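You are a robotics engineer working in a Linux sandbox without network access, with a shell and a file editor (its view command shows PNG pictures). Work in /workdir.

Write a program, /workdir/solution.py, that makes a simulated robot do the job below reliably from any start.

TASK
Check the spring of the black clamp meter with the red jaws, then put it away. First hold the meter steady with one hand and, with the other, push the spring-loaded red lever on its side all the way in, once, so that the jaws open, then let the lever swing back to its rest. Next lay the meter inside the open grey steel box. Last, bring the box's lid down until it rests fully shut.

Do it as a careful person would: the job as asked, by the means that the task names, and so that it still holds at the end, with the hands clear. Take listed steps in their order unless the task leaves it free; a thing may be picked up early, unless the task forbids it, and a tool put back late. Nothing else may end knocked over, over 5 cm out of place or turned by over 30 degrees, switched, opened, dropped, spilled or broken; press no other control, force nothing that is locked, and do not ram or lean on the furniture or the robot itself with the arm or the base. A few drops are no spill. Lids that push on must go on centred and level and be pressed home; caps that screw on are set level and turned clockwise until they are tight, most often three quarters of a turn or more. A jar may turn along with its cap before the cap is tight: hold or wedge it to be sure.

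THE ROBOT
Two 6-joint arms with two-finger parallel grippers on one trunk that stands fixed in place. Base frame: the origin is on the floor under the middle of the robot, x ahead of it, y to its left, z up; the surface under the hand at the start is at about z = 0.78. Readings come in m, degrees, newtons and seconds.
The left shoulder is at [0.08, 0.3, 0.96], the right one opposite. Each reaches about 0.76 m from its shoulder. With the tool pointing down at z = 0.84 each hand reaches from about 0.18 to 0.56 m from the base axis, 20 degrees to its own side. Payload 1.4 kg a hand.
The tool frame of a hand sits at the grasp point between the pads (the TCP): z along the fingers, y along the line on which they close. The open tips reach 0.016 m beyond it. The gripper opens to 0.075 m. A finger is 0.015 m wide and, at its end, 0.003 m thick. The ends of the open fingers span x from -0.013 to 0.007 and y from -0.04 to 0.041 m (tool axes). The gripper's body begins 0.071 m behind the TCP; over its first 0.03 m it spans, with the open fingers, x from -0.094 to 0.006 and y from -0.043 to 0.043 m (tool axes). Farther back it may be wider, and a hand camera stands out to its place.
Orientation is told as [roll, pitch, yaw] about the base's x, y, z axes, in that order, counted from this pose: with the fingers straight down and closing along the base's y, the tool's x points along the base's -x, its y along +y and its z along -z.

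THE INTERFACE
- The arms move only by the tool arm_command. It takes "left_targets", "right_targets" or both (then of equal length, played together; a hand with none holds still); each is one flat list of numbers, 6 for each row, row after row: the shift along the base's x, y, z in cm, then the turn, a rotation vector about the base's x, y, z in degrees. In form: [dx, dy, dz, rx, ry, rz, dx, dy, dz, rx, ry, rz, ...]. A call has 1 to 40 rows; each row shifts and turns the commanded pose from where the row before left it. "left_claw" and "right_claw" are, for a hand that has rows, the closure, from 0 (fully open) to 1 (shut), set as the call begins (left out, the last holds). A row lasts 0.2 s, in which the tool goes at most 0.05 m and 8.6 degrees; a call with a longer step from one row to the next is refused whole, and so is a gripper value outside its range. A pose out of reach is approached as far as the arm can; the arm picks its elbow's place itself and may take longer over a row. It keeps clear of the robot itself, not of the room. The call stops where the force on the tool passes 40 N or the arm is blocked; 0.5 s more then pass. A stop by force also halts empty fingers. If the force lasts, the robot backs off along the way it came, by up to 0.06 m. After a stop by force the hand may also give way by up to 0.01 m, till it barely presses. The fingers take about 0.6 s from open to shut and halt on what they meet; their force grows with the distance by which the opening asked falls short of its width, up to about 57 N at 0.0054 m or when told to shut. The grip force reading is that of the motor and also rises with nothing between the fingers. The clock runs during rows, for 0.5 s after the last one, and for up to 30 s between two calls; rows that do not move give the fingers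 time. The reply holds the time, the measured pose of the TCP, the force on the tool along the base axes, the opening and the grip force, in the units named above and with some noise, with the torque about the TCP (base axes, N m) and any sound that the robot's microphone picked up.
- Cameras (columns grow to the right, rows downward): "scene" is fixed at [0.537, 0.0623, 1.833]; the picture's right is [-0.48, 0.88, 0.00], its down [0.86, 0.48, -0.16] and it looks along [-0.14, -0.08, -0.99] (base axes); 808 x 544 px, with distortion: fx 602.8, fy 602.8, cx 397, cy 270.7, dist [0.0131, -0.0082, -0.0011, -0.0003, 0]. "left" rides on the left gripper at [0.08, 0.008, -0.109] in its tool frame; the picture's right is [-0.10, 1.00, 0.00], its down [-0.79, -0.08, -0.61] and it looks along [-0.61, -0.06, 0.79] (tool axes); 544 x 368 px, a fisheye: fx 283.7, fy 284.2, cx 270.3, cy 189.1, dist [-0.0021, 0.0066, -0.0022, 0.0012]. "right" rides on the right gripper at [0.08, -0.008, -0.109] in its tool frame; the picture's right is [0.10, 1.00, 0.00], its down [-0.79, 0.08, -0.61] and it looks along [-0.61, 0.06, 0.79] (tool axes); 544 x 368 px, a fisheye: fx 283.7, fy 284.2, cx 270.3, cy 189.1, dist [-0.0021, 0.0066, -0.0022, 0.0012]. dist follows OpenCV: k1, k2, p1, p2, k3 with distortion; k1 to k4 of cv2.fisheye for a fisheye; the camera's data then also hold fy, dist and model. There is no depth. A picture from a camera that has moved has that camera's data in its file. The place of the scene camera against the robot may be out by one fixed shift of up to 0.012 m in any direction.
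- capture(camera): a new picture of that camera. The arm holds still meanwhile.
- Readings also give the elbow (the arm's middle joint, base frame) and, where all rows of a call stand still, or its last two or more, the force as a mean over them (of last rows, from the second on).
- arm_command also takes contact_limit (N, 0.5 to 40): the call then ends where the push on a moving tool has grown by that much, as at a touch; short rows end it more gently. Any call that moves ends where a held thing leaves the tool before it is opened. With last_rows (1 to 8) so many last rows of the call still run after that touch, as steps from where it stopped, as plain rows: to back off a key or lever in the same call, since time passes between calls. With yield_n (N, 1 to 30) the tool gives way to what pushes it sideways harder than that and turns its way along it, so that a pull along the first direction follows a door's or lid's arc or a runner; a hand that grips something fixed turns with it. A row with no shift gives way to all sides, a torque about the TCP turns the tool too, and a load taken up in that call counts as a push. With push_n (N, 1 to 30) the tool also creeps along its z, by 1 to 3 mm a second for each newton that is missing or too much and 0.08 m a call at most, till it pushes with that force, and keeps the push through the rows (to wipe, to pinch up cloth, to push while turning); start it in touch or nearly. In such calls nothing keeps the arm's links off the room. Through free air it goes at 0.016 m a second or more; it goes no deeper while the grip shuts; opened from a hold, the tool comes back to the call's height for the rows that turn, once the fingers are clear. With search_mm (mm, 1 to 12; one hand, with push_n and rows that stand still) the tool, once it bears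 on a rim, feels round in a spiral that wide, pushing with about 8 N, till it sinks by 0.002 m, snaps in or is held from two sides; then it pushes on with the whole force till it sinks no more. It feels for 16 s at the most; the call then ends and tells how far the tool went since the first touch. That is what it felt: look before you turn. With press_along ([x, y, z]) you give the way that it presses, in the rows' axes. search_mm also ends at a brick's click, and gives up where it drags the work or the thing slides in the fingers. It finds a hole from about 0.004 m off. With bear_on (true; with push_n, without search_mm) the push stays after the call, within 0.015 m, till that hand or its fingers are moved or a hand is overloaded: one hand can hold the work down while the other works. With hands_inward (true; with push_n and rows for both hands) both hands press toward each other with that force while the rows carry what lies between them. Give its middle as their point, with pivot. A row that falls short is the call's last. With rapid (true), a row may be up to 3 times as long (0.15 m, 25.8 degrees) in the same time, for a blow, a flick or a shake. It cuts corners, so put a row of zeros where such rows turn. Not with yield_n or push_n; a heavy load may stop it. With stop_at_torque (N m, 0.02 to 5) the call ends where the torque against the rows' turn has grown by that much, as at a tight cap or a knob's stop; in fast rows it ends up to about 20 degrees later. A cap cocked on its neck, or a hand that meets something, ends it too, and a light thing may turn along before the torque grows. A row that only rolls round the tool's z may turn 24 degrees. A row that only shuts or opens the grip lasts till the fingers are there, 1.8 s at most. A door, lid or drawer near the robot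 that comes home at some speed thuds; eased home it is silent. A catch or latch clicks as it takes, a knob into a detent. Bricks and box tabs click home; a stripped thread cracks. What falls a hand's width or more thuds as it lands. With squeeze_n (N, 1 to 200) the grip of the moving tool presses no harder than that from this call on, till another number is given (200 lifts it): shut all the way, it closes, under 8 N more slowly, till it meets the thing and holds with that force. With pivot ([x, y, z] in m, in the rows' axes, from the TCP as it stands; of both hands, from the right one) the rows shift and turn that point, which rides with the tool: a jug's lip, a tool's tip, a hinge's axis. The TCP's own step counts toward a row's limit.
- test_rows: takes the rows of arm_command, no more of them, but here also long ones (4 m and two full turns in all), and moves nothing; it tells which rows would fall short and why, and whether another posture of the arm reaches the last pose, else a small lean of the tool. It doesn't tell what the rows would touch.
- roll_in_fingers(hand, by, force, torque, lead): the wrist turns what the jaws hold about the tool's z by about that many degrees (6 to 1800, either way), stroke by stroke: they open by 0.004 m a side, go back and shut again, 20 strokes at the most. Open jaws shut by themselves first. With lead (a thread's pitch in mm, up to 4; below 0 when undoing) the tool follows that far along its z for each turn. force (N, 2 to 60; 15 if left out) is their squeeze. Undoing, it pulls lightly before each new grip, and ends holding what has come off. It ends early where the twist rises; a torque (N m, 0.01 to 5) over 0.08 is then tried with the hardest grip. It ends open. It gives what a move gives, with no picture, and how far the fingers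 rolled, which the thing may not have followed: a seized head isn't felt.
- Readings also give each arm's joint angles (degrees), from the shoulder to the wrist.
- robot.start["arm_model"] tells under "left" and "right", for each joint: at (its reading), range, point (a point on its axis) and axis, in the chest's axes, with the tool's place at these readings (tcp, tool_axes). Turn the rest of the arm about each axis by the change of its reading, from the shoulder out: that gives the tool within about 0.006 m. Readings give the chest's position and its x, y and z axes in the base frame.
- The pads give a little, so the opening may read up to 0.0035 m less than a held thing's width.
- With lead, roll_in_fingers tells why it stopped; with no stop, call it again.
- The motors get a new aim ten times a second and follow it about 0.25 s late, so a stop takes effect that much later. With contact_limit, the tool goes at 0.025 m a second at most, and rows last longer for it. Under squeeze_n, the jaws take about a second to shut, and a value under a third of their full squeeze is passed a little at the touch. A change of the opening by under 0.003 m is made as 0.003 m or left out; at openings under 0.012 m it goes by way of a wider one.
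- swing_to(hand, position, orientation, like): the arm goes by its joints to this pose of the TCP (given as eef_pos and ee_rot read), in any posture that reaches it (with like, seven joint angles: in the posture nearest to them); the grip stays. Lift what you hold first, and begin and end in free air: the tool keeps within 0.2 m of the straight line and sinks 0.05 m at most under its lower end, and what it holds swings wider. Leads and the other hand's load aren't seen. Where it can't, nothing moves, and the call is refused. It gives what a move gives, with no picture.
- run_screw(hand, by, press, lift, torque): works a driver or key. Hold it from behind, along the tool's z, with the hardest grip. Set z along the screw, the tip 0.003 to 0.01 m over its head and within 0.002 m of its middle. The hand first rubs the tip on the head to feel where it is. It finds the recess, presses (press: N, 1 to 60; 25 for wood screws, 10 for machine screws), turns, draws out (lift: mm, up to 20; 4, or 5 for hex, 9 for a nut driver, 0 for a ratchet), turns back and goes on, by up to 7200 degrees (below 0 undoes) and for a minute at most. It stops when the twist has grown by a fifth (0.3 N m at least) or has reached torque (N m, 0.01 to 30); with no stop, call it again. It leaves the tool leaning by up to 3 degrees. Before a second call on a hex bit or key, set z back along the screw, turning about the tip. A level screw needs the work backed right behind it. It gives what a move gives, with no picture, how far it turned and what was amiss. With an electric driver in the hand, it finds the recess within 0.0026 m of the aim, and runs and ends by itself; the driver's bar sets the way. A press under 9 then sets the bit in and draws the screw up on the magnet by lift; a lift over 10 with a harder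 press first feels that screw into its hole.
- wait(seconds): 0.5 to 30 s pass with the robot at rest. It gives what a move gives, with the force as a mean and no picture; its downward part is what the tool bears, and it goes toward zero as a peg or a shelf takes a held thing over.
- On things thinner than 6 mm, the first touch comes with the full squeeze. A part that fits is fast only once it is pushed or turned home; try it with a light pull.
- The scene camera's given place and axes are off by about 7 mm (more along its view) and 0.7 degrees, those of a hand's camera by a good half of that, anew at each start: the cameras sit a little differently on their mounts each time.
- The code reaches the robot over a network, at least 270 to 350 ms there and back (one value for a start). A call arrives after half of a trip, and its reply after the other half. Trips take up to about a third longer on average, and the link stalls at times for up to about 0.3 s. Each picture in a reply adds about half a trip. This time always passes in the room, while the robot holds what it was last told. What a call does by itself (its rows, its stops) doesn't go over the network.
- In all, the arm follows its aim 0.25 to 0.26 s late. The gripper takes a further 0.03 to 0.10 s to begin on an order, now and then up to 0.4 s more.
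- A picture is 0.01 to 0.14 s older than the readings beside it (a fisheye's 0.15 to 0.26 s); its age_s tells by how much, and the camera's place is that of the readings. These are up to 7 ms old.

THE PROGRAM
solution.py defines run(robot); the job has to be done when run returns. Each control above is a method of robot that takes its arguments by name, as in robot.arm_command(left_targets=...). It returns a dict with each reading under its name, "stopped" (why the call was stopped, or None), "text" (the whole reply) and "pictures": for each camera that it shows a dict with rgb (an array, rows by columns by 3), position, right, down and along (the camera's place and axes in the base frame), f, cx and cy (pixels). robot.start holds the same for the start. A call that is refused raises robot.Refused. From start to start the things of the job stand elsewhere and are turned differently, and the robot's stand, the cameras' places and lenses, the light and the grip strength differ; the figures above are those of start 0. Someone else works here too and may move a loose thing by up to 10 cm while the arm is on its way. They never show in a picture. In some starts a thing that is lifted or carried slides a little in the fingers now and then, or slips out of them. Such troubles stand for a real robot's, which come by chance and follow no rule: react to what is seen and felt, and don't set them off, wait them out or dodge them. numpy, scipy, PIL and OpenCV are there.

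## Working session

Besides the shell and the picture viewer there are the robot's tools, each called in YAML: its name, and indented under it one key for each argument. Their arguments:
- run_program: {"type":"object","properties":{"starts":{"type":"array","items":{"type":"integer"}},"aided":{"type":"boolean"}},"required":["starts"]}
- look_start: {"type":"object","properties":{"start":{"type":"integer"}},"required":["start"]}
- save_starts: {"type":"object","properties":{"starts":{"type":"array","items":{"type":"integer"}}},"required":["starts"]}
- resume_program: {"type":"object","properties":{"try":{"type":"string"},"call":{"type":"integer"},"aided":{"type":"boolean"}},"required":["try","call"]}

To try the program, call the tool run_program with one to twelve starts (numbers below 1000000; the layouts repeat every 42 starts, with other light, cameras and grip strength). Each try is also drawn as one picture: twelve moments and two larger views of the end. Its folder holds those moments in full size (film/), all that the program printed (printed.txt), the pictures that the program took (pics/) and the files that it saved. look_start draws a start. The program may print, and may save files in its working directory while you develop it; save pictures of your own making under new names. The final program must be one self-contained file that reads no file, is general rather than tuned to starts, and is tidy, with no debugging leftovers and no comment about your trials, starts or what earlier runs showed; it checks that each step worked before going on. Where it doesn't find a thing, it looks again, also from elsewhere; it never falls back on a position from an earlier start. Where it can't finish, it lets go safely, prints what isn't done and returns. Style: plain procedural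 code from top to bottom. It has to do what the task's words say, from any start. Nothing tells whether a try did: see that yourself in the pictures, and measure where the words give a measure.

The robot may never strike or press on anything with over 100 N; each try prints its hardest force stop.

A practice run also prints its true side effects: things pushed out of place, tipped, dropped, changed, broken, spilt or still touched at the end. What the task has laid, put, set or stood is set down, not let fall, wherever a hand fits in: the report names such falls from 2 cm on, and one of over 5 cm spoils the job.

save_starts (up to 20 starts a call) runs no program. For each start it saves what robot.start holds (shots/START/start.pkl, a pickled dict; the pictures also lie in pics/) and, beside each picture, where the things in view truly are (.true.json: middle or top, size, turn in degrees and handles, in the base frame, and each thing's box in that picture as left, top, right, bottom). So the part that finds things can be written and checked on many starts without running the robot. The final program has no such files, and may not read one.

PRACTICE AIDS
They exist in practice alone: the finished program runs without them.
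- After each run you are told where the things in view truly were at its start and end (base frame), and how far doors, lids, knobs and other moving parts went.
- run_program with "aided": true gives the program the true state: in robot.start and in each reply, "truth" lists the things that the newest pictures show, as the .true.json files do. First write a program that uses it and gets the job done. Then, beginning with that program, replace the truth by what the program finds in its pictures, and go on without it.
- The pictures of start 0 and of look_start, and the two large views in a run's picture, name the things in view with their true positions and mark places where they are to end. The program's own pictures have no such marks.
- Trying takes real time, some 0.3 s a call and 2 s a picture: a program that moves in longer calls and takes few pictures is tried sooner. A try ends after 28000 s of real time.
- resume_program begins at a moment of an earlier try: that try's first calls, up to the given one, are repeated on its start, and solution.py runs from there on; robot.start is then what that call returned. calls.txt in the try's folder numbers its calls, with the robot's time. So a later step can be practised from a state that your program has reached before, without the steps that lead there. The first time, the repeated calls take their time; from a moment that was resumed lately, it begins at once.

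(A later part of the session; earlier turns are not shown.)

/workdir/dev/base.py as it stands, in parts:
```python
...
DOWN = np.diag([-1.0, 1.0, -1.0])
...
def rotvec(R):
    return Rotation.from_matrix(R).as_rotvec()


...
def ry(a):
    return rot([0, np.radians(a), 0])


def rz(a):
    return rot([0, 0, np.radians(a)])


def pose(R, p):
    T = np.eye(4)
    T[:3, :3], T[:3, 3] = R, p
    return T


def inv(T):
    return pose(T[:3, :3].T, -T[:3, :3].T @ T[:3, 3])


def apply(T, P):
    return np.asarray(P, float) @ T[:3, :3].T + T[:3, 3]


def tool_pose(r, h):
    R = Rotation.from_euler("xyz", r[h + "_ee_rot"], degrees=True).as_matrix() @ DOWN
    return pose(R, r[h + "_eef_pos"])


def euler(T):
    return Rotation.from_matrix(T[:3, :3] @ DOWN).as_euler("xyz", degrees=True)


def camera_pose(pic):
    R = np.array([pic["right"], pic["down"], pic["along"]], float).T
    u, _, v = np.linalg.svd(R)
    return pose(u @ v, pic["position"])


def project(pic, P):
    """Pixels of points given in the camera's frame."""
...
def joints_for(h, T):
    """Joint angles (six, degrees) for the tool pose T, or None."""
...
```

```bash
cd /workdir; ls runs/003_start0 runs/003_start0/*/; head -c 5000 runs/003_start0/printed.txt; head -20 runs/003_start0/calls.txt
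```

```text
runs/003_start0:
calls.txt
film
film.png
log.pkl
pics
printed.txt
solution.py

runs/003_start0/film/:
00_0s.png
01_4s.png
02_10s.png
03_10s.png
04_14s.png
05_18s.png
06_27s.png
07_27s.png
08_31s.png
09_36s.png
10_39s.png
11_40s.png

runs/003_start0/pics/:
000_left.json
000_left.png
000_right.json
000_right.png
000_scene.json
000_scene.png
004_scene.json
004_scene.png
010_scene.json
010_scene.png
011_right.json
011_right.png
013_scene.json
013_scene.png
014_right.json
014_right.png
017_scene.json
017_scene.png
018_right.json
018_right.png
020_scene.json
020_scene.png
021_right.json
021_right.png
025_scene.json
025_scene.png
026_right.json
026_right.png
028_scene.json
028_scene.png
029_right.json
029_right.png
032_scene.json
032_scene.png
033_right.json
033_right.png
035_scene.json
035_scene.png
036_right.json
036_right.png
up {'stopped': None, 't': 1.6, 'left_eef_pos': [0.3058, 0.299, 1.0347], 'left_ee_rot': [-0.3, -0.5, -0.4], 'right_eef_pos': [0.3937, -0.3028, 1.0101], 'right_ee_rot': [-0.4, -0.3, -0.1], 'right_force': [-3.9, 0.0, -2.5], 'right_finger_gap': 0.0751, 'right_joint angles': [-0.3, 24.5, 0.0, 67.7, 87.5, 90.4, -0.2]} []
t: 1.6
left_eef_pos: [0.3058, 0.299, 1.0347]
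left_ee_rot: [-0.3, -0.5, -0.4]
left_force: [-5.1, 0.1, -4.0]
left_torque: [-0.04, -0.04, 0.0]
left_finger_gap: 0.0751
left_grasp_force: 0.1
left_joint angles: [0.1, 4.6, 0.0, 87.3, 87.7, 89.7, -0.3]
left_elbow: [0.1012, 0.2998, 1.223]
left hand out of reach, approached as far as the arm can: row 4 (row 4: joint 4 at its end (1 is at the shoulder); short by 0.01 m and 0.0 degrees)
right_eef_pos: [0.3937, -0.3028, 1.0101]
right_ee_rot: [-0.4, -0.3, -0.1]
right_force: [-3.9, 0.0, -2.5]
right_torque: [-0.02, -0.01, -0.04]
right_finger_gap: 0.0751
right_grasp_force: 0.1
right_joint angles: [-0.3, 24.5, 0.0, 67.7, 87.5, 90.4, -0.2]
right_elbow: [0.1898, -0.301, 1.2002]
right hand out of reach, approached as far as the arm can: row 4 (row 4: joint 4 at its end (1 is at the shoulder); short by 0.033 m and 0.0 degrees)
left joints allow a turn about the tool's z of: [120.0, -120.0]
right joints allow a turn about the tool's z of: [120.0, -120.0]
chest position: [0.0, 0.0001, 0.9599]
chest axes: [[1.0, 0.0, 0.0], [0.0, 1.0, 0.0], [0.0, 0.0, 1.0]]
still {'stopped': None, 't': 2.6, 'left_eef_pos': [0.3059, 0.2988, 1.0348], 'left_ee_rot': [-0.3, -0.5, -0.4], 'right_eef_pos': [0.3938, -0.3029, 1.0102], 'right_ee_rot': [-0.4, -0.3, -0.1], 'right_force': [-2.4, 0.3, -1.6], 'right_finger_gap': 0.0751, 'right_joint angles': [-0.3, 24.5, 0.0, 67.7, 87.5, 90.4, -0.2]} []
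still {'stopped': None, 't': 4.1, 'left_eef_pos': [0.306, 0.2988, 1.0348], 'left_ee_rot': [-0.3, -0.5, -0.4], 'right_eef_pos': [0.3939, -0.3029, 1.0102], 'right_ee_rot': [-0.4, -0.3, -0.1], 'right_force': [-3.0, -0.2, -2.7], 'right_finger_gap': 0.0751, 'right_joint angles': [-0.3, 24.5, 0.0, 67.7, 87.5, 90.4, -0.2]} []
cap {'stopped': None} ['scene']
taken
{'stopped': None, 'text': 'right hand would fall short: row 1 (row 1: joint 4 at its end (1 is at the shoulder); short by 0.296 m and 0.0 degrees; no clear posture reaches the last pose from here)', 'right hand would fall short': 'row 1 (row 1: joint 4 at its end (1 is at the shoulder); short by 0.296 m and 0.0 degrees; no clear posture reaches the last pose from here)', 'truth': [{'name': 'clamp meter', 'centre': [0.496, -0.248, 0.795], 'size': [0.175, 0.065, 0.03], 'yaw': 83.0, 'tilt': 0, 'foot_top_z': [0.78, 0.81]}, {'name': 'clamp meter jaw lever', 'centre': [0.527, -0.206, 0.795], 'handles': [[0.539, -0.259, 0.795]], 'moves': 'turns', 'axis': [0.0, 0.0, -1.0], 'pivot': [0.521, -0.226, 0.795], 'now': -0.0, 'shut_open': [0.0, 24.0]}, {'name': 'cash box', 'top': [0.568, 0.152, 0.784], 'size': [0.229, 0.147], 'yaw': 89.0}, {'name': 'cash box lid', 'centre': [0.438, 0.155, 0.914], 'handles': [[0.431, 0.155, 1.0]], 'moves': 'turns', 'axis': [-0.02, -1.0, 0.0], 'pivot': [0.482, 0.154, 0.834], 'now': 105.0, 'shut_open': [0.0, 105.0]}, {'name': 'bit case latch', 'centre': [0.692, -0.411, 0.825], 'handles': [[0.688, -0.412, 0.818]], 'moves': 'turns', 'axis': [-0.11, 0.99, 0.0], 'pivot': [0.692, -0.411, 0.834], 'now': -0.0, 'shut_open': [0.0, 100.0]}, {'name': 'cash box', 'centre': [0.568, 0.152, 0.806], 'size': [0.25, 0.168, 0.053], 'yaw': 89.0, 'tilt': 0, 'foot_top_z': [0.78, 0.833]}], 'pictures': {}}
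want [0.3 0.5 1.1] [ -0. -40.  40.] [-39.7 -13.5  95.   58.5  90.2   0.2]
swing {'stopped': None, 't': 6.6, 'left_eef_pos': [0.3013, 0.4995, 1.0989], 'left_ee_rot': [0.0, -39.8, 39.6], 'right_eef_pos': [0.3939, -0.3027, 1.0103], 'right_ee_rot': [-0.4, -0.3, 0.0], 'right_force': [-2.8, -0.1, -2.1], 'right_finger_gap': 0.0751, 'right_joint angles': [-0.2, 24.5, 0.0, 67.7, 87.5, 90.4, -0.2]} []
solution.py:141: UserWarning: Gimbal lock detected. Setting third angle to zero since it is not possible to uniquely determine all angles.
  swing('right',pose(R,p))
want [ 0.58 -0.05  1.3 ] [ 25. -90.   0.] [26.  24.5 44.5 21.  91.   0. ]
swing {'stopped': None, 't': 8.2, 'left_eef_pos': [0.3012, 0.4995, 1.0989], 'left_ee_rot': [0.0, -39.8, 39.6], 'right_eef_pos': [0.5817, -0.0487, 1.3011], 'right_ee_rot': [155.6, -89.3, -130.3], 'right_force': [-4.9, -2.4, -5.6], 'right_finger_gap': 0.0751, 'right_joint angles': [25.9, 24.6, 0.0, 44.7, 20.0, 90.5, 0.3]} []
claw {'stopped': None, 't': 9.9, 'left_eef_pos': [0.3013, 0.4994, 1.0989], 'left_ee_rot': [0.0, -39.8, 39.6], 'right_eef_pos': [0.5795, -0.0486, 1.3015], 'right_ee_rot': [129.8, -89.7, -104.4], 'right_force': [-2.7, -1.4, -4.9], 'right_finger_gap': 0.0751, 'right_joint angles': [26.0, 24.6, 0.0, 44.3, 20.9, 90.6, 0.3]} []
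scene {'stopped': None} ['scene']
right {'stopped': None} ['right']
claw {'stopped': None, 't': 13.1, 'left_eef_pos': [0.3013, 0.4994, 1.0988], 'left_ee_rot': [0.0, -39.8, 39.6], 'right_eef_pos': [0.1 1.6 s arm_command
2 2.6 s arm_command
3 4.1 s arm_command
4 4.5 s capture
5 5.0 s test_rows
6 6.6 s swing_to
7 8.2 s swing_to
8 9.9 s arm_command
9 10.3 s capture
10 10.9 s capture
11 13.1 s arm_command
12 13.6 s capture
13 14.1 s capture
14 16.0 s swing_to
15 18.1 s arm_command
16 18.5 s capture
17 19.1 s capture
18 21.4 s arm_command
19 21.8 s capture
20 22.4 s capture
```

View /workdir/runs/003_start0/film.png

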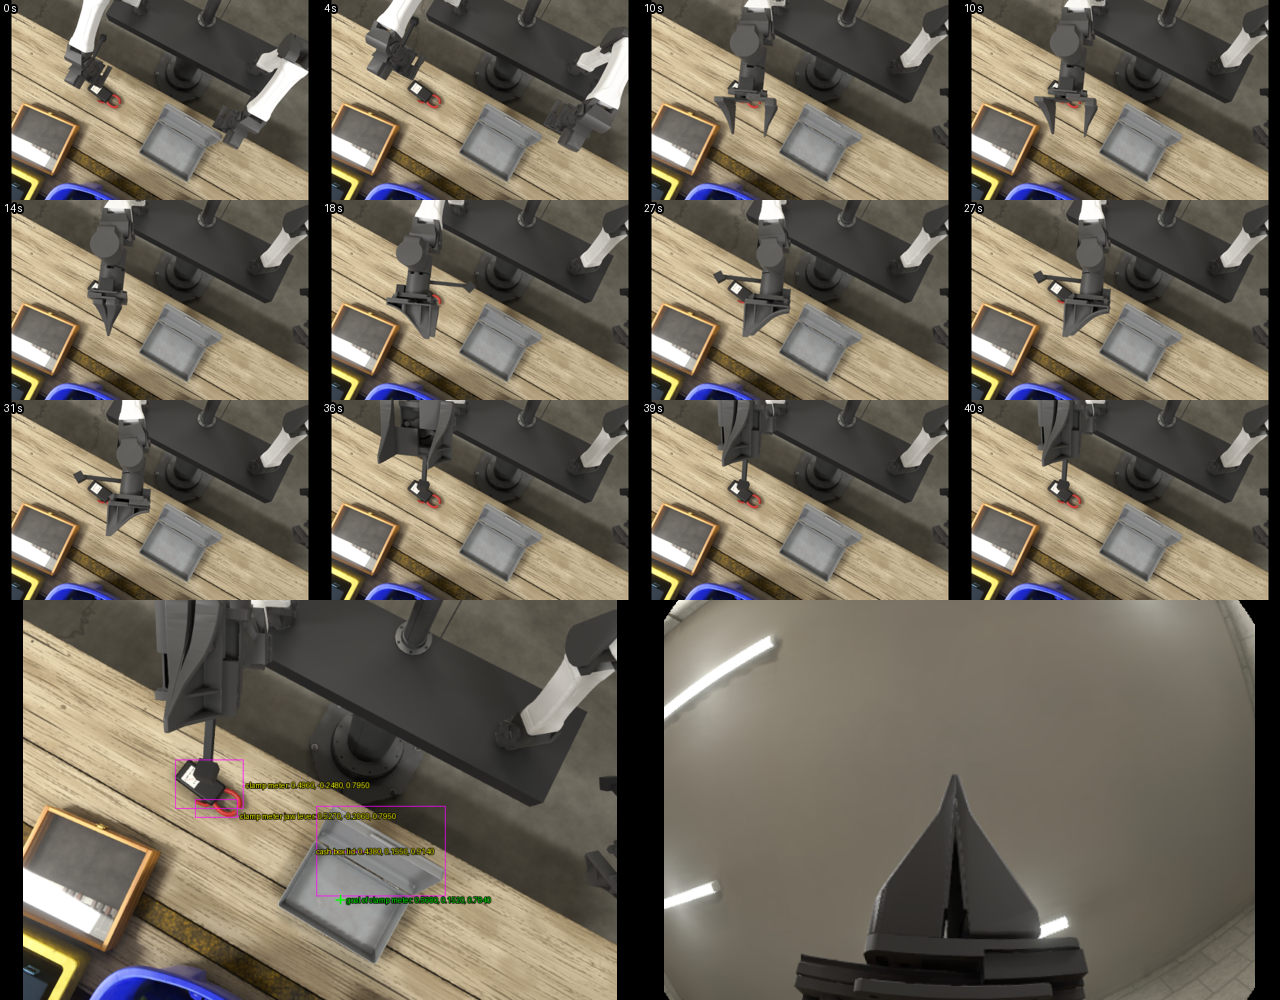

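```bash
cd /workdir/dev; cat > t2.py <<'E'
from base import *
import pickle
L=pickle.load(open('/workdir/runs/003_start0/log.pkl','rb'))
views=[];last=None
for tag,r in L:
    if 'right_eef_pos' in r: last=r
    if tag=='scene': views.append((last,r['pictures']['scene']))
def rect(r,pic,ax,off):
    T=inv(camera_pose(pic))@tool_pose(r,'right')
    s=0.0005
    a,z=np.meshgrid(np.arange(-0.12,0.12,s),np.arange(-0.30,0.04,s))
    P=np.zeros(a.shape+(3,));P[...,ax]=a;P[...,1-ax]=off;P[...,2]=z
    uv=project(pic,apply(T,P)).astype(np.float32)
    im=cv2.remap(pic['rgb'][:,:,::-1].copy(),uv[...,0],uv[...,1],cv2.INTER_CUBIC)
    im=(255*(im/255.)**0.6).astype(np.uint8)
    g=im.copy()
    for v in range(-12,13,2):
        x=int((v/100+0.12)/s);cv2.line(g,(x,0),(x,999),(0,0,255) if v==0 else (255,255,0),1);cv2.putText(im,str(v),(x-8,12),0,0.4,(0,255,255));cv2.putText(g,str(v),(x-8,12),0,0.4,(0,255,255))
    for v in range(-30,5,2):
        y=int((v/100+0.30)/s);cv2.line(g,(0,y),(999,y),(0,0,255) if v==0 else (255,255,0),1);cv2.putText(im,str(v),(0,y),0,0.4,(0,255,255));cv2.putText(g,str(v),(0,y),0,0.4,(0,255,255))
    return cv2.addWeighted(im,0.65,g,0.35,0)
ims=[rect(*views[0],1,-0.03),rect(*views[1],1,-0.03),rect(*views[3],0,0),rect(*views[5],0,0)]
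cv2.imwrite('../view/c1.png',np.hstack(ims))
E
python3 t2.py
```

```text
(no output)
```

View /workdir/view/c1.png

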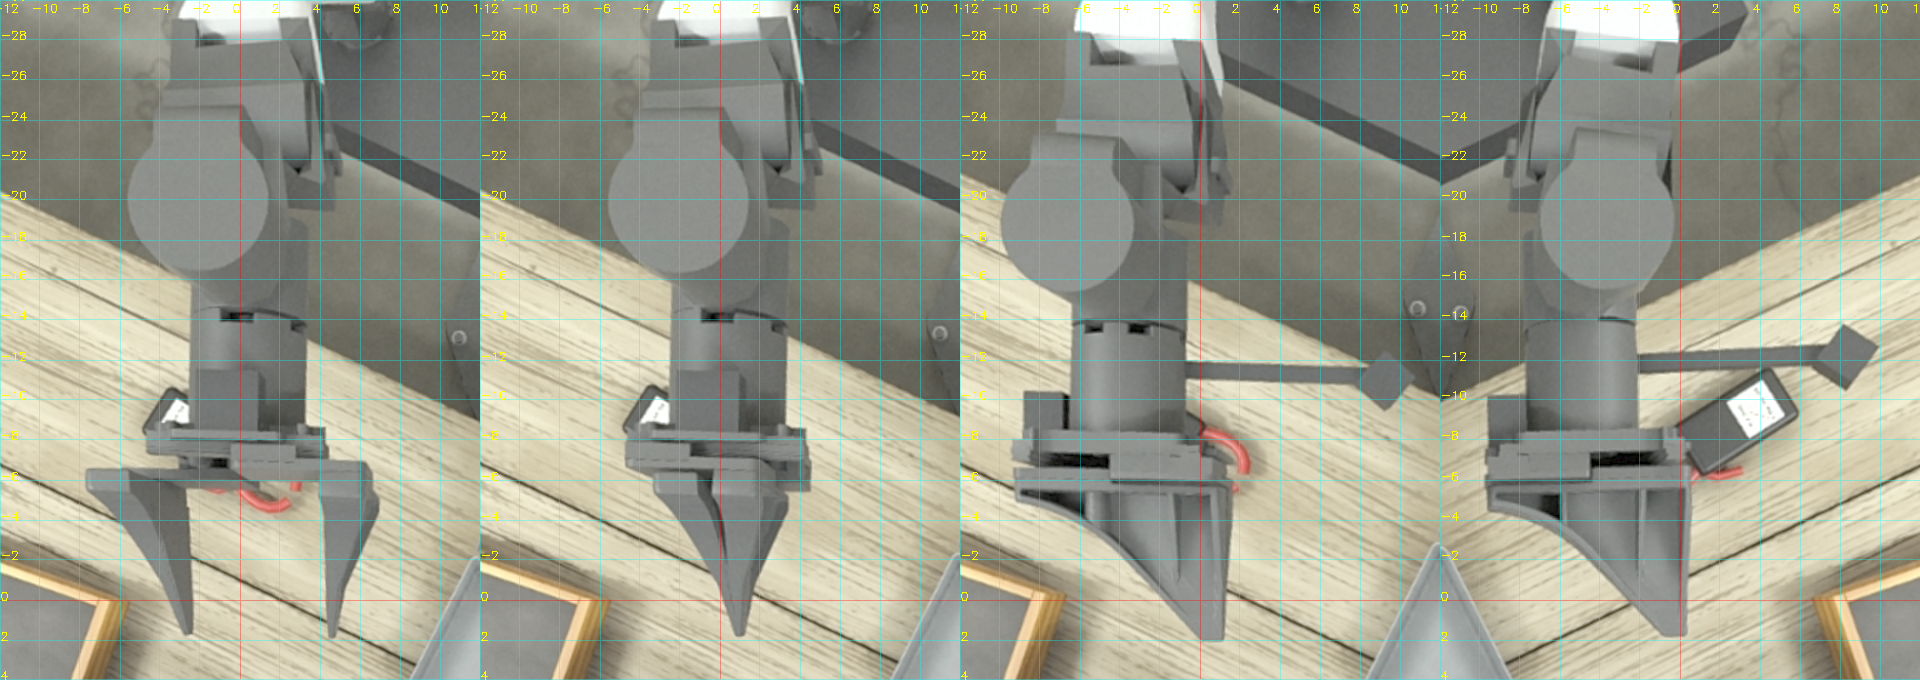

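```bash
cd /workdir/dev; cat > expcommon.py <<'E'

import pickle, warnings
warnings.simplefilter('ignore')
np.set_printoptions(precision=4,suppress=True,linewidth=160)
LOG=[]
S={}
def note(tag,r,h=None):
    if 'left_eef_pos' in r: S['r']=r
    LOG.append((tag,S['r'],r))
    if h:
        tr={t['name']:t for t in r.get('truth',[])}
        print(tag,r['t'],r['stopped'],r[h+'_eef_pos'],r[h+'_ee_rot'],'F',r[h+'_force'],'gap',r[h+'_finger_gap'],r[h+'_grasp_force'],'lid',tr.get('cash box lid',{}).get('now'),'lever',tr.get('clamp meter jaw lever',{}).get('now'),[l for l in r['text'].split('\n') if not any(l.startswith(k) for k in ('t:','left_','right_','chest','left joints','right joints'))])
    return r
def rows_between(A,B,step,turn=7.0):
    d=B[:3,3]-A[:3,3];v=np.degrees(rotvec(B[:3,:3]@A[:3,:3].T))
    n=int(max(1,np.ceil(np.linalg.norm(d)/step),np.ceil(np.linalg.norm(v)/turn)))
    return [list(map(float,np.r_[d*100,v]/n))]*n
def go(robot,h,T,step=0.03,tag='go',**kw):
    rows=rows_between(tool_pose(S['r'],h),T,step)
    return note(tag,robot.arm_command(**{h+'_targets':sum(rows,[])},**kw),h)
def shift(robot,h,d,n=1,tag='shift',**kw):
    return note(tag,robot.arm_command(**{h+'_targets':[float(x)*100/n for x in list(d)+[0,0,0]]*n},**kw),h)
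def claw(robot,h,c,**kw):
    return note('claw',robot.arm_command(**{h+'_targets':[0]*24,h+'_claw':c},**kw),h)
def swing(robot,h,T):
    print('want',T[:3,3],joints_for(h,T))
    return note('swing',robot.swing_to(hand=h,position=list(map(float,T[:3,3])),orientation=list(map(float,euler(T)))),h)
def cap(robot,c,tag='cap'):
    return note(tag,robot.capture(camera=c))
def truth(r,name):
    return [t for t in r['truth'] if t['name']==name and 'centre' in t][0]
def run(robot):
    S['r']=robot.start
    LOG.append(('start',robot.start,robot.start))
    try: experiment(robot)
    finally: pickle.dump(LOG,open('log.pkl','wb'))
E
cat > exp2.py <<'E'
def experiment(robot):
    m=truth(robot.start,'clamp meter');b=truth(robot.start,'cash box')
    M=pose(rz(m['yaw']),m['centre']);B=pose(rz(b['yaw']),b['centre'][:2]+[0.78])
    note('up',robot.arm_command(left_targets=[0,0,3,0,0,0]*4,right_targets=[0,0,3,0,0,0]*4),'left')
    swing(robot,'left',pose(rz(30)@ry(-20)@DOWN,[0.30,0.45,1.08]))
    # close-ups of the meter
    for p,pit,yaw in [([-0.02,0,0.10],0,180),([-0.01,0,0.06],0,180),([-0.045,0,0.05],0,180),([-0.0,0.0,0.09],0,240)]:
        T=M@pose(rz(yaw)@ry(pit)@DOWN,p)
        print(joints_for('right',T))
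        go(robot,'right',T);go(robot,'right',T);cap(robot,'right','meter')
    swing(robot,'right',pose(rz(-10)@ry(-20)@DOWN,[0.35,-0.35,1.05]))
    cap(robot,'scene')
    for p,pit,yaw in [([0.36,0.25,1.05],-20,0),([0.33,0.25,0.95],-10,0),([0.40,0.25,0.93],0,0),([0.39,0.25,0.95],0,60),([0.39,0.25,0.95],0,-80),([0.39,0.25,1.0],0,0)]:
        go(robot,'left',pose(rz(yaw)@ry(pit)@DOWN,p));cap(robot,'left','box')
    claw(robot,'left',1)
    R=ry(-35)@DOWN
    go(robot,'left',pose(R,[0.42,0.25,1.08]))
    go(robot,'left',pose(R,[0.585,0.25,1.08]))
    go(robot,'left',pose(ry(-22)@DOWN,[0.58,0.25,1.0]))
    cap(robot,'left','lid')
    hinge=np.array([0.48,0.25,0.834])
    for a in range(116,40,-8):
        p=hinge+0.165*np.array([-np.cos(np.radians(a)),0,np.sin(np.radians(a))])
        go(robot,'left',pose(ry(-15)@DOWN,p),step=0.008,tag='a%d'%a)
        note('wait',robot.wait(seconds=1),'left')
        if a in (92,76,60): cap(robot,'scene');cap(robot,'left')
    shift(robot,'left',[0,0,0.04],2)
    note('wait',robot.wait(seconds=3),'left')
    cap(robot,'scene');cap(robot,'left')
E
cat base.py expcommon.py exp2.py > ../solution.py
```

```text
(no output)
```

run_program:
  starts: [10]
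  aided: true

```text
start 10: the program ran to its end; ended at 91 s after 63 calls; force stops 2, the hardest at 40 N; side effects: none; picture: runs/004_start10/film.png
truly, at the start (base frame, m): clamp meter middle [0.436, -0.093, 0.795], turned 135.0 degrees; clamp meter jaw lever middle [0.422, -0.042, 0.795], turned to -0.0 degrees (shut 0.0, open 24.0); cash box top [0.394, 0.249, 0.784], turned -91.0 degrees; cash box lid middle [0.524, 0.247, 0.914], turned to 105.0 degrees (shut 0.0, open 105.0); cash box middle [0.394, 0.249, 0.806], turned -91.0 degrees; bit case latch middle [0.642, -0.411, 0.825], turned to -0.0 degrees (shut 0.0, open 100.0); inner red case latch middle [0.691, 0.426, 0.864], turned to 0.0 degrees (shut 0.0, open 110.0); bit case lid middle [0.764, -0.397, 0.835], turned to -0.0 degrees (shut 0.0, open 100.0); wooden bit case middle [0.76, -0.398, 0.804], turned -83.0 degrees; grinding point middle [0.813, -0.28, 0.813], turned -84.0 degrees; grinding point middle [0.815, -0.298, 0.813], turned -83.0 degrees; grinding point middle [0.818, -0.316, 0.813], turned -83.0 degrees; grinding point middle [0.82, -0.334, 0.813], turned -83.0 degrees; grinding point middle [0.826, -0.389, 0.813], turned -83.0 degrees; grinding point middle [0.828, -0.407, 0.813], turned -83.0 degrees
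truly, at the end (base frame, m): clamp meter middle [0.436, -0.093, 0.795], turned 135.0 degrees; clamp meter jaw lever middle [0.422, -0.042, 0.795], turned to -0.0 degrees (shut 0.0, open 24.0); cash box lid middle [0.392, 0.249, 0.856], turned to -0.0 degrees (shut 0.0, open 105.0); cash box middle [0.394, 0.249, 0.806], turned -91.0 degrees; bit case latch middle [0.642, -0.411, 0.825], turned to -0.0 degrees (shut 0.0, open 100.0); inner red case latch middle [0.691, 0.426, 0.864], turned to 0.0 degrees (shut 0.0, open 110.0)
truly, parts that move: clamp meter jaw lever turns from 0 (shut) to 24 (open) degrees: -0 at the start, -0 to -0 on the way, -0 at the end; cash box lid turns from 0 (shut) to 105 (open) degrees: 105 at the start, -0 to 105 on the way, -0 at the end; bit case latch turns from 0 (shut) to 100 (open) degrees: -0 at the start, -0 to -0 on the way, -0 at the end; inner red case latch turns from 0 (shut) to 110 (open) degrees: 0 at the start, 0 to 0 on the way, 0 at the end; bit case lid turns from 0 (shut) to 100 (open) degrees: -0 at the start, -0 to -0 on the way, -0 at the end; carton end flap turns from -70 (shut) to 40 (open) degrees: -0.1 at the start, -0.1 to -0.1 on the way, -0.1 at the end; carton bottom flap turns from -100 (shut) to 30 (open) degrees: 0.1 at the start, 0.1 to 0.1 on the way, 0.1 at the end; carton top flap turns from -60 (shut) to 65 (open) degrees: 0 at the start, 0 to 0 on the way, 0 at the end
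p 0.0 0.0 lid 103.8 lever -0.0 ['stops so far: 2, the hardest at 40 N']
a92 59.6 None [0.4744, 0.2503, 1.0198] [-0.8, -16.2, 0.2] F [-3.0, 0.8, 11.5] gap 0.0 0.1 lid 81.2 lever -0.0 ['stops so far: 2, the hardest at 40 N']
wait 61.4 None [0.4476, 0.2516, 1.0135] [-0.6, -9.2, 0.0] F [-6.1, 1.3, 9.5] gap 0.0 0.7 lid 71.1 lever -0.0 ['stops so far: 2, the hardest at 40 N']
a84 63.9 None [0.4439, 0.2513, 1.0118] [-0.2, -12.1, 0.0] F [-8.7, 0.7, 17.9] gap 0.0 0.3 lid 69.6 lever -0.0 ['stops so far: 2, the hardest at 40 N']
wait 65.7 None [0.4438, 0.2511, 1.0118] [-0.2, -12.1, -0.1] F [-6.6, 0.9, 19.8] gap 0.0 0.6 lid 69.6 lever -0.0 ['stops so far: 2, the hardest at 40 N']
a76 67.1 None [0.4579, 0.2498, 0.9798] [0.7, -16.4, 0.0] F [-1.5, 1.2, 6.3] gap 0.0 0.1 lid 8.7 lever -0.0 ['stops so far: 2, the hardest at 40 N']
wait 69.4 None [0.4632, 0.2506, 0.9741] [1.2, -16.8, 0.1] F [2.2, -0.9, 3.0] gap 0.0 0.1 lid -0.0 lever -0.0 ['heard: click', 'stops so far: 2, the hardest at 40 N']
a68 72.5 None [0.4172, 0.2499, 0.9814] [0.3, -14.0, -0.3] F [4.5, -1.1, 2.1] gap 0.0 0.0 lid -0.0 lever -0.0 ['stops so far: 2, the hardest at 40 N']
wait 74.3 None [0.4172, 0.25, 0.9814] [0.3, -14.0, -0.3] F [2.6, 0.1, 1.0] gap 0.0 0.1 lid -0.0 lever -0.0 ['stops so far: 2, the hardest at 40 N']
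a60 75.7 None [0.3962, 0.2512, 0.9774] [-0.2, -14.7, -0.2] F [6.5, -0.6, 2.7] gap 0.0 0.0 lid -0.0 lever -0.0 ['stops so far: 2, the hardest at 40 N']
wait 77.5 None [0.3961, 0.2511, 0.9772] [-0.2, -14.7, -0.2] F [3.9, -0.5, 1.5] gap 0.0 0.1 lid -0.0 lever -0.0 ['stops so far: 2, the hardest at 40 N']
a52 79.9 None [0.3774, 0.2492, 0.9648] [-0.4, -14.7, 0.3] F [4.1, 0.0, 1.7] gap 0.0 0.2 lid -0.0 lever -0.0 ['stops so far: 2, the hardest at 40 N']
wait 81.8 None [0.3774, 0.2491, 0.9647] [-0.4, -14.7, 0.3] F [3.4, -0.1, 0.0] gap 0.0 0.1 lid -0.0 lever -0.0 ['stops so far: 2, the hardest at 40 N']
a44 83.2 None [0.3616, 0.2488, 0.9488] [-0.1, -15.3, -0.1] F [4.9, -0.5, 1.3] gap 0.0 0.1 lid -0.0 lever -0.0 ['stops so far: 2, the hardest at 40 N']
wait 85.0 None [0.3615, 0.2488, 0.9487] [-0.1, -15.3, -0.1] F [3.7, 0.1, 1.0] gap 0.0 0.1 lid -0.0 lever -0.0 ['stops so far: 2, the hardest at 40 N']
shift 86.2 None [0.3605, 0.2487, 0.9842] [-0.1, -14.9, -0.1] F [-1.7, 1.1, -3.6] gap 0.0 0.0 lid -0.0 lever -0.0 ['stops so far: 2, the hardest at 40 N']
wait 90.1 None [0.3607, 0.2486, 0.9846] [-0.1, -15.0, -0.1] F [0.7, 1.3, -2.4] gap 0.0 0.1 lid -0.0 lever -0.0 ['stops so far: 2, the hardest at 40 N']
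```

```bash
cd /workdir; head -42 runs/004_start10/printed.txt | cut -c1-330; ls runs/004_start10/pics/*.png
```

```text
up 1.5 None [0.3996, 0.2974, 1.0058] [-0.4, -1.4, -0.6] F [-6.4, -0.9, -4.0] gap 0.0751 0.1 lid 105.0 lever -0.0 []
want [0.3  0.45 1.08] [-32.1218  -2.3028  83.4289  78.8866  89.2744  -1.9939]
swing 2.9 None [0.3005, 0.4507, 1.0842] [0.5, -20.6, 29.7] F [-0.1, -1.4, 0.8] gap 0.0751 0.0 lid 105.0 lever -0.0 []
[21.0048 42.883  65.0028 72.1142 90.     66.0048]
go 5.3 None [0.4491, -0.1083, 0.8999] [0.2, 0.3, -44.7] F [-10.3, -4.8, -2.3] gap 0.0751 0.1 lid 105.0 lever -0.0 []
go 6.4 None [0.4498, -0.1074, 0.8945] [-0.2, 0.2, -45.2] F [-3.9, -2.6, 0.3] gap 0.0751 0.1 lid 105.0 lever -0.0 []
[22.1752 43.4118 73.2876 63.3006 90.     67.1752]
go 8.1 None [0.4461, -0.0987, 0.8576] [0.5, -0.4, -45.2] F [2.6, 0.5, 2.1] gap 0.0751 0.1 lid 105.0 lever -0.0 []
go 9.1 None [0.443, -0.1007, 0.8531] [0.0, 0.0, -45.2] F [-0.1, 0.6, 0.7] gap 0.0751 0.1 lid 105.0 lever -0.0 []
[18.171  47.6911 68.0609 64.248  90.     63.171 ]
go 10.8 None [0.4655, -0.1227, 0.8436] [0.0, -0.1, -44.9] F [-9.0, -2.8, 0.4] gap 0.0751 0.0 lid 105.0 lever -0.0 []
go 11.9 None [0.4676, -0.1243, 0.8447] [-0.1, -0.1, -44.8] F [-6.5, -0.5, -1.1] gap 0.0751 0.1 lid 105.0 lever -0.0 []
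[27.5571 49.223  56.1559 74.6211 90.     12.5571]
go 15.0 None [0.4371, -0.0968, 0.878] [-0.4, 0.6, 14.3] F [-3.0, -2.6, -2.1] gap 0.0751 0.0 lid 105.0 lever -0.0 []
go 16.0 None [0.4371, -0.0936, 0.8839] [-0.2, 0.1, 15.1] F [5.2, 2.6, 0.0] gap 0.0751 0.1 lid 105.0 lever -0.0 []
want [ 0.35 -0.35  1.05] [-9.7703 -2.1123 90.4607 71.6518 90.0786  0.2159]
swing 18.1 None [0.3534, -0.3505, 1.0514] [-0.4, -20.4, -10.0] F [0.1, 1.1, 0.1] gap 0.0751 0.1 lid 105.0 lever -0.0 []
go 21.1 None [0.3564, 0.249, 1.0446] [-0.8, -19.5, 0.1] F [-5.7, 1.5, -5.5] gap 0.0751 0.0 lid 105.0 lever -0.0 []
go 23.2 None [0.3346, 0.251, 0.9562] [0.5, -10.7, 0.0] F [0.2, 0.4, 2.5] gap 0.0751 0.1 lid 105.0 lever -0.0 []
go 25.3 None [0.3985, 0.248, 0.927] [0.3, 0.2, 0.2] F [-7.8, 0.4, -2.1] gap 0.0751 0.1 lid 105.0 lever -0.0 []
go 28.4 None [0.3917, 0.2495, 0.9465] [0.0, 0.4, 59.4] F [2.7, -1.0, -0.5] gap 0.0751 0.1 lid 105.0 lever -0.0 []
go 33.7 None [0.3894, 0.2507, 0.9501] [-1.2, 0.1, -78.9] F [4.8, 0.1, 0.1] gap 0.0751 0.0 lid 105.0 lever -0.0 []
go 37.5 None [0.3889, 0.2487, 1.0036] [0.7, -0.4, -1.3] F [-5.1, -0.4, -3.2] gap 0.0751 0.1 lid 105.0 lever -0.0 []
claw 40.0 None [0.3888, 0.2497, 1.0037] [0.9, -0.5, -0.9] F [-1.7, 0.0, 0.3] gap 0.0 43.1 lid 105.0 lever -0.0 []
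go 41.8 None [0.4199, 0.2494, 1.078] [-0.2, -33.8, 0.3] F [4.5, 0.0, 3.5] gap 0.0 42.5 lid 105.0 lever -0.0 []
go 43.8 None [0.5693, 0.2502, 1.0856] [0.2, -36.7, 0.0] F [-2.8, 0.3, 0.3] gap 0.0 42.7 lid 105.0 lever -0.0 ["left hand out of reach, approached as far as the arm can: row 6 (row 6: the arm can't take that pose from this posture; short by 0.016 m and 0.0 degrees)"]
go 44.9 None [0.5686, 0.2508, 1.0876] [-0.1, -36.9, 0.1] F [-5.3, 0.7, 0.6] gap 0.0 42.9 lid 105.0 lever -0.0 ["left hand out of reach, approached as far as the arm can: row 1 (row 1: the arm can't take that pose from this posture; short by 0.018 m and 3.0 degrees)"]
a116 47.3 stopped in row 6 (left hand): the force on the tool passed its limit at 40 N (the readings are from after the stop); the commanded pose is now the measured one [0.5873, 0.2477, 1.0177] [0.0, -30.5, -0.2] F [1.8, -0.8, -0.9] gap 0.0 0.1 lid 105.0 lever -0.0 ['stops so far: 1, the hardest at 40 N', 'stopped in row 6 (lef
wait 49.1 None [0.5833, 0.2481, 1.0234] [-0.1, -30.4, -0.2] F [-4.1, 1.0, -2.5] gap 0.0 0.0 lid 105.0 lever -0.0 ['stops so far: 1, the hardest at 40 N']
a108 50.8 stopped in row 5 (left hand): the force on the tool passed its limit at 40 N (the readings are from after the stop); the commanded pose is now the measured one [0.5899, 0.2464, 0.9878] [-0.1, -27.2, -0.3] F [-11.6, 0.9, -7.4] gap 0.0 0.0 lid 105.0 lever -0.0 ['stops so far: 2, the hardest at 40 N', 'stopped in row 5 (l
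wait 52.6 None [0.587, 0.2464, 0.9922] [-0.1, -26.9, -0.3] F [8.4, -0.4, 1.5] gap 0.0 0.0 lid 105.0 lever -0.0 ['stops so far: 2, the hardest at 40 N']
a100 55.5 None [0.526, 0.2504, 1.0146] [-0.1, -20.9, -0.1] F [10.1, -0.5, 7.4] gap 0.0 0.1 lid 102.1 lever -0.0 ['stops so far: 2, the hardest at 40 N']
wait 57.3 None [0.5352, 0.2498, 1.0222] [-0.4, -23.8, 0.1] F [11.4, -0.6, 8.7] gap 0.0 0.0 lid 103.8 lever -0.0 ['stops so far: 2, the hardest at 40 N']
a92 59.6 None [0.4744, 0.2503, 1.0198] [-0.8, -16.2, 0.2] F [-3.0, 0.8, 11.5] gap 0.0 0.1 lid 81.2 lever -0.0 ['stops so far: 2, the hardest at 40 N']
wait 61.4 None [0.4476, 0.2516, 1.0135] [-0.6, -9.2, 0.0] F [-6.1, 1.3, 9.5] gap 0.0 0.7 lid 71.1 lever -0.0 ['stops so far: 2, the hardest at 40 N']
a84 63.9 None [0.4439, 0.2513, 1.0118] [-0.2, -12.1, 0.0] F [-8.7, 0.7, 17.9] gap 0.0 0.3 lid 69.6 lever -0.0 ['stops so far: 2, the hardest at 40 N']
wait 65.7 None [0.4438, 0.2511, 1.0118] [-0.2, -12.1, -0.1] F [-6.6, 0.9, 19.8] gap 0.0 0.6 lid 69.6 lever -0.0 ['stops so far: 2, the hardest at 40 N']
a76 67.1 None [0.4579, 0.2498, 0.9798] [0.7, -16.4, 0.0] F [-1.5, 1.2, 6.3] gap 0.0 0.1 lid 8.7 lever -0.0 ['stops so far: 2, the hardest at 40 N']
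wait 69.4 None [0.4632, 0.2506, 0.9741] [1.2, -16.8, 0.1] F [2.2, -0.9, 3.0] gap 0.0 0.1 lid -0.0 lever -0.0 ['heard: click', 'stops so far: 2, the hardest at 40 N']
a68 72.5 None [0.4172, 0.2499, 0.9814] [0.3, -14.0, -0.3] F [4.5, -1.1, 2.1] gap 0.0 0.0 lid -0.0 lever -0.0 ['stops so far: 2, the hardest at 40 N']
wait 74.3 None [0.4172, 0.25, 0.9814] [0.3, -14.0, -0.3] F [2.6, 0.1, 1.0] gap 0.0 0.1 lid -0.0 lever -0.0 ['stops so far: 2, the hardest at 40 N']
a60 75.7 None [0.3962, 0.2512, 0.9774] [-0.2, -14.7, -0.2] F [6.5, -0.6, 2.7] gap 0.0 0.0 lid -0.0 lever -0.0 ['stops so far: 2, the hardest at 40 N']
runs/004_start10/pics/000_left.png
runs/004_start10/pics/000_right.png
runs/004_start10/pics/000_scene.png
runs/004_start10/pics/006_right.png
runs/004_start10/pics/009_right.png
runs/004_start10/pics/013_right.png
runs/004_start10/pics/017_right.png
runs/004_start10/pics/019_scene.png
runs/004_start10/pics/021_left.png
runs/004_start10/pics/023_left.png
runs/004_start10/pics/026_left.png
runs/004_start10/pics/028_left.png
runs/004_start10/pics/031_left.png
runs/004_start10/pics/034_left.png
runs/004_start10/pics/040_left.png
runs/004_start10/pics/052_scene.png
runs/004_start10/pics/053_left.png
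runs/004_start10/pics/059_scene.png
runs/004_start10/pics/060_left.png
runs/004_start10/pics/066_scene.png
runs/004_start10/pics/067_left.png
runs/004_start10/pics/076_scene.png
runs/004_start10/pics/077_left.png
```

View /workdir/runs/004_start10/film.png

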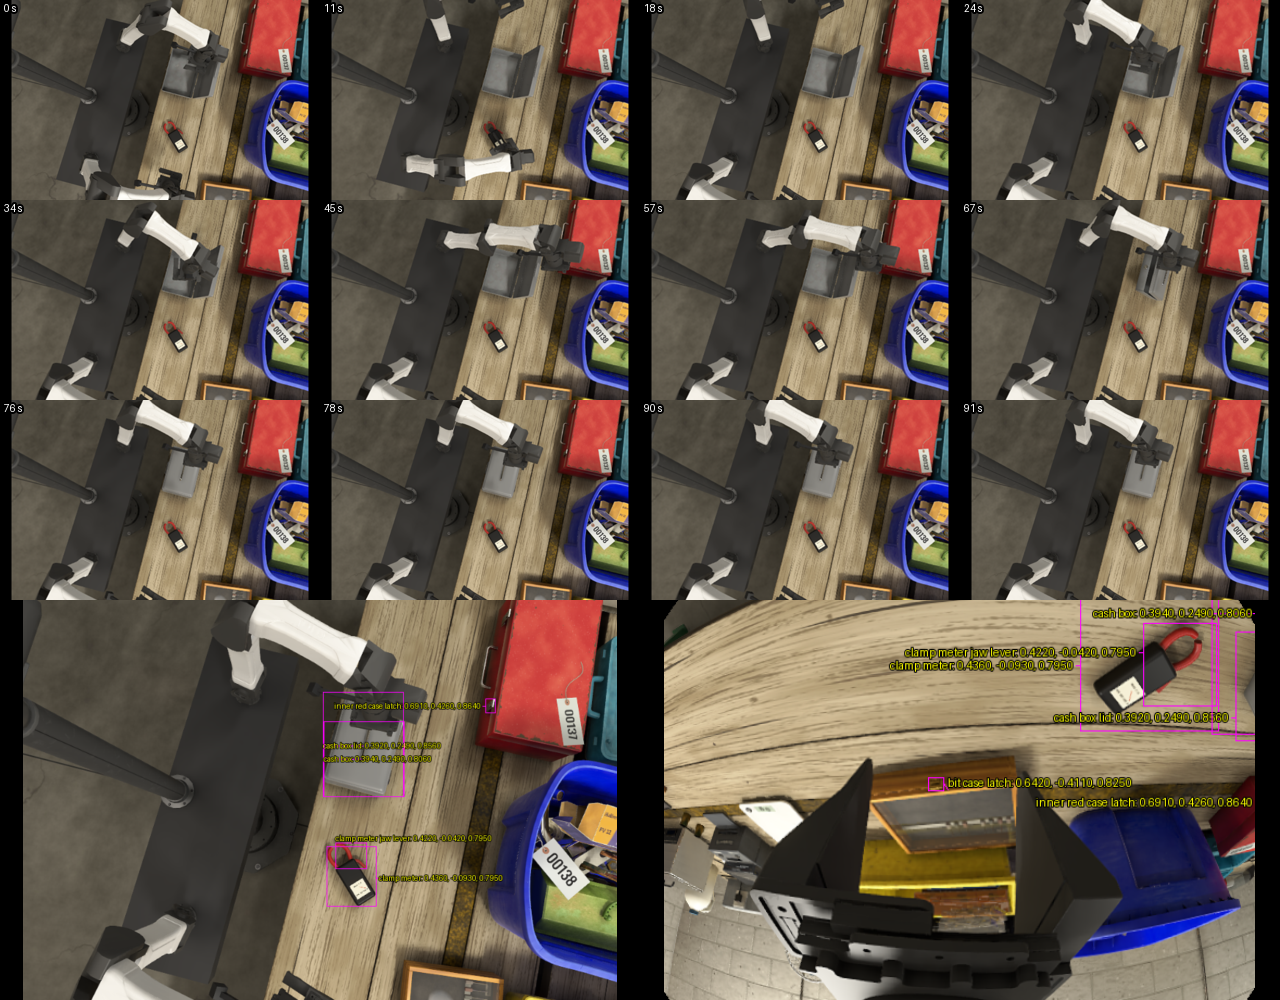

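```bash
cd /workdir; cat > dev/tile.py <<'E'
import sys,cv2,numpy as np
out,cols,sc=sys.argv[1],int(sys.argv[2]),float(sys.argv[3])
ims=[]
for f in sys.argv[4:]:
    im=cv2.imread(f)
    w=int(544*sc);h=int(368*sc)
    im=cv2.resize(im,(w,h),interpolation=cv2.INTER_CUBIC if w>im.shape[1] else cv2.INTER_AREA)
    cv2.putText(im,f.split('/')[-1][:-4],(5,20),0,0.6,(0,255,255),2)
    ims.append(im)
while len(ims)%cols: ims.append(np.zeros_like(ims[0]))
cv2.imwrite(out,np.vstack([np.hstack(ims[i:i+cols]) for i in range(0,len(ims),cols)]))
E
P=runs/004_start10/pics; python3 dev/tile.py view/c1.png 2 1.6 $P/006_right.png $P/009_right.png $P/013_right.png $P/017_right.png
python3 dev/tile.py view/c2.png 3 1.2 $P/0{21,23,26,28,31,34,53,60,77}_left.png
python3 - <<'E'
import pickle
for tag,s,r in pickle.load(open('runs/004_start10/log.pkl','rb')):
    if tag[0]=='a': print(tag,r['left_joint angles'],r['left_force'],r['left_torque'])
E
```

```text
a116 [6.2, 50.4, 0.0, 25.2, 73.9, 93.0, 5.1] [1.8, -0.8, -0.9] [0.0, -0.06, -0.05]
a108 [6.1, 54.1, 0.0, 24.6, 74.3, 92.5, 5.2] [-11.6, 0.9, -7.4] [-0.01, -0.07, 0.04]
a100 [6.3, 40.0, 0.0, 42.2, 77.0, 92.1, 5.8] [10.1, -0.5, 7.4] [0.11, 0.05, -0.01]
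a92 [6.6, 29.8, 0.0, 57.0, 77.1, 91.1, 6.5] [-3.0, 0.8, 11.5] [0.07, 0.12, -0.01]
a84 [7.0, 25.6, 0.0, 64.9, 77.4, 91.3, 6.8] [-8.7, 0.7, 17.9] [0.02, 0.34, -0.01]
a76 [7.6, 23.4, 0.0, 75.8, 64.7, 92.9, 7.3] [-1.5, 1.2, 6.3] [-0.09, 0.19, -0.03]
a68 [8.1, 16.2, 0.0, 84.8, 65.1, 92.2, 7.6] [4.5, -1.1, 2.1] [0.06, 0.03, 0.07]
a60 [8.1, 10.6, 0.0, 92.8, 61.9, 91.8, 7.7] [6.5, -0.6, 2.7] [0.04, 0.08, 0.0]
a52 [8.9, 6.8, 0.0, 100.1, 58.5, 91.9, 8.9] [4.1, 0.0, 1.7] [0.0, 0.06, -0.04]
a44 [9.6, 3.2, 0.0, 107.7, 54.0, 92.4, 9.2] [4.9, -0.5, 1.3] [-0.03, 0.08, -0.05]
```

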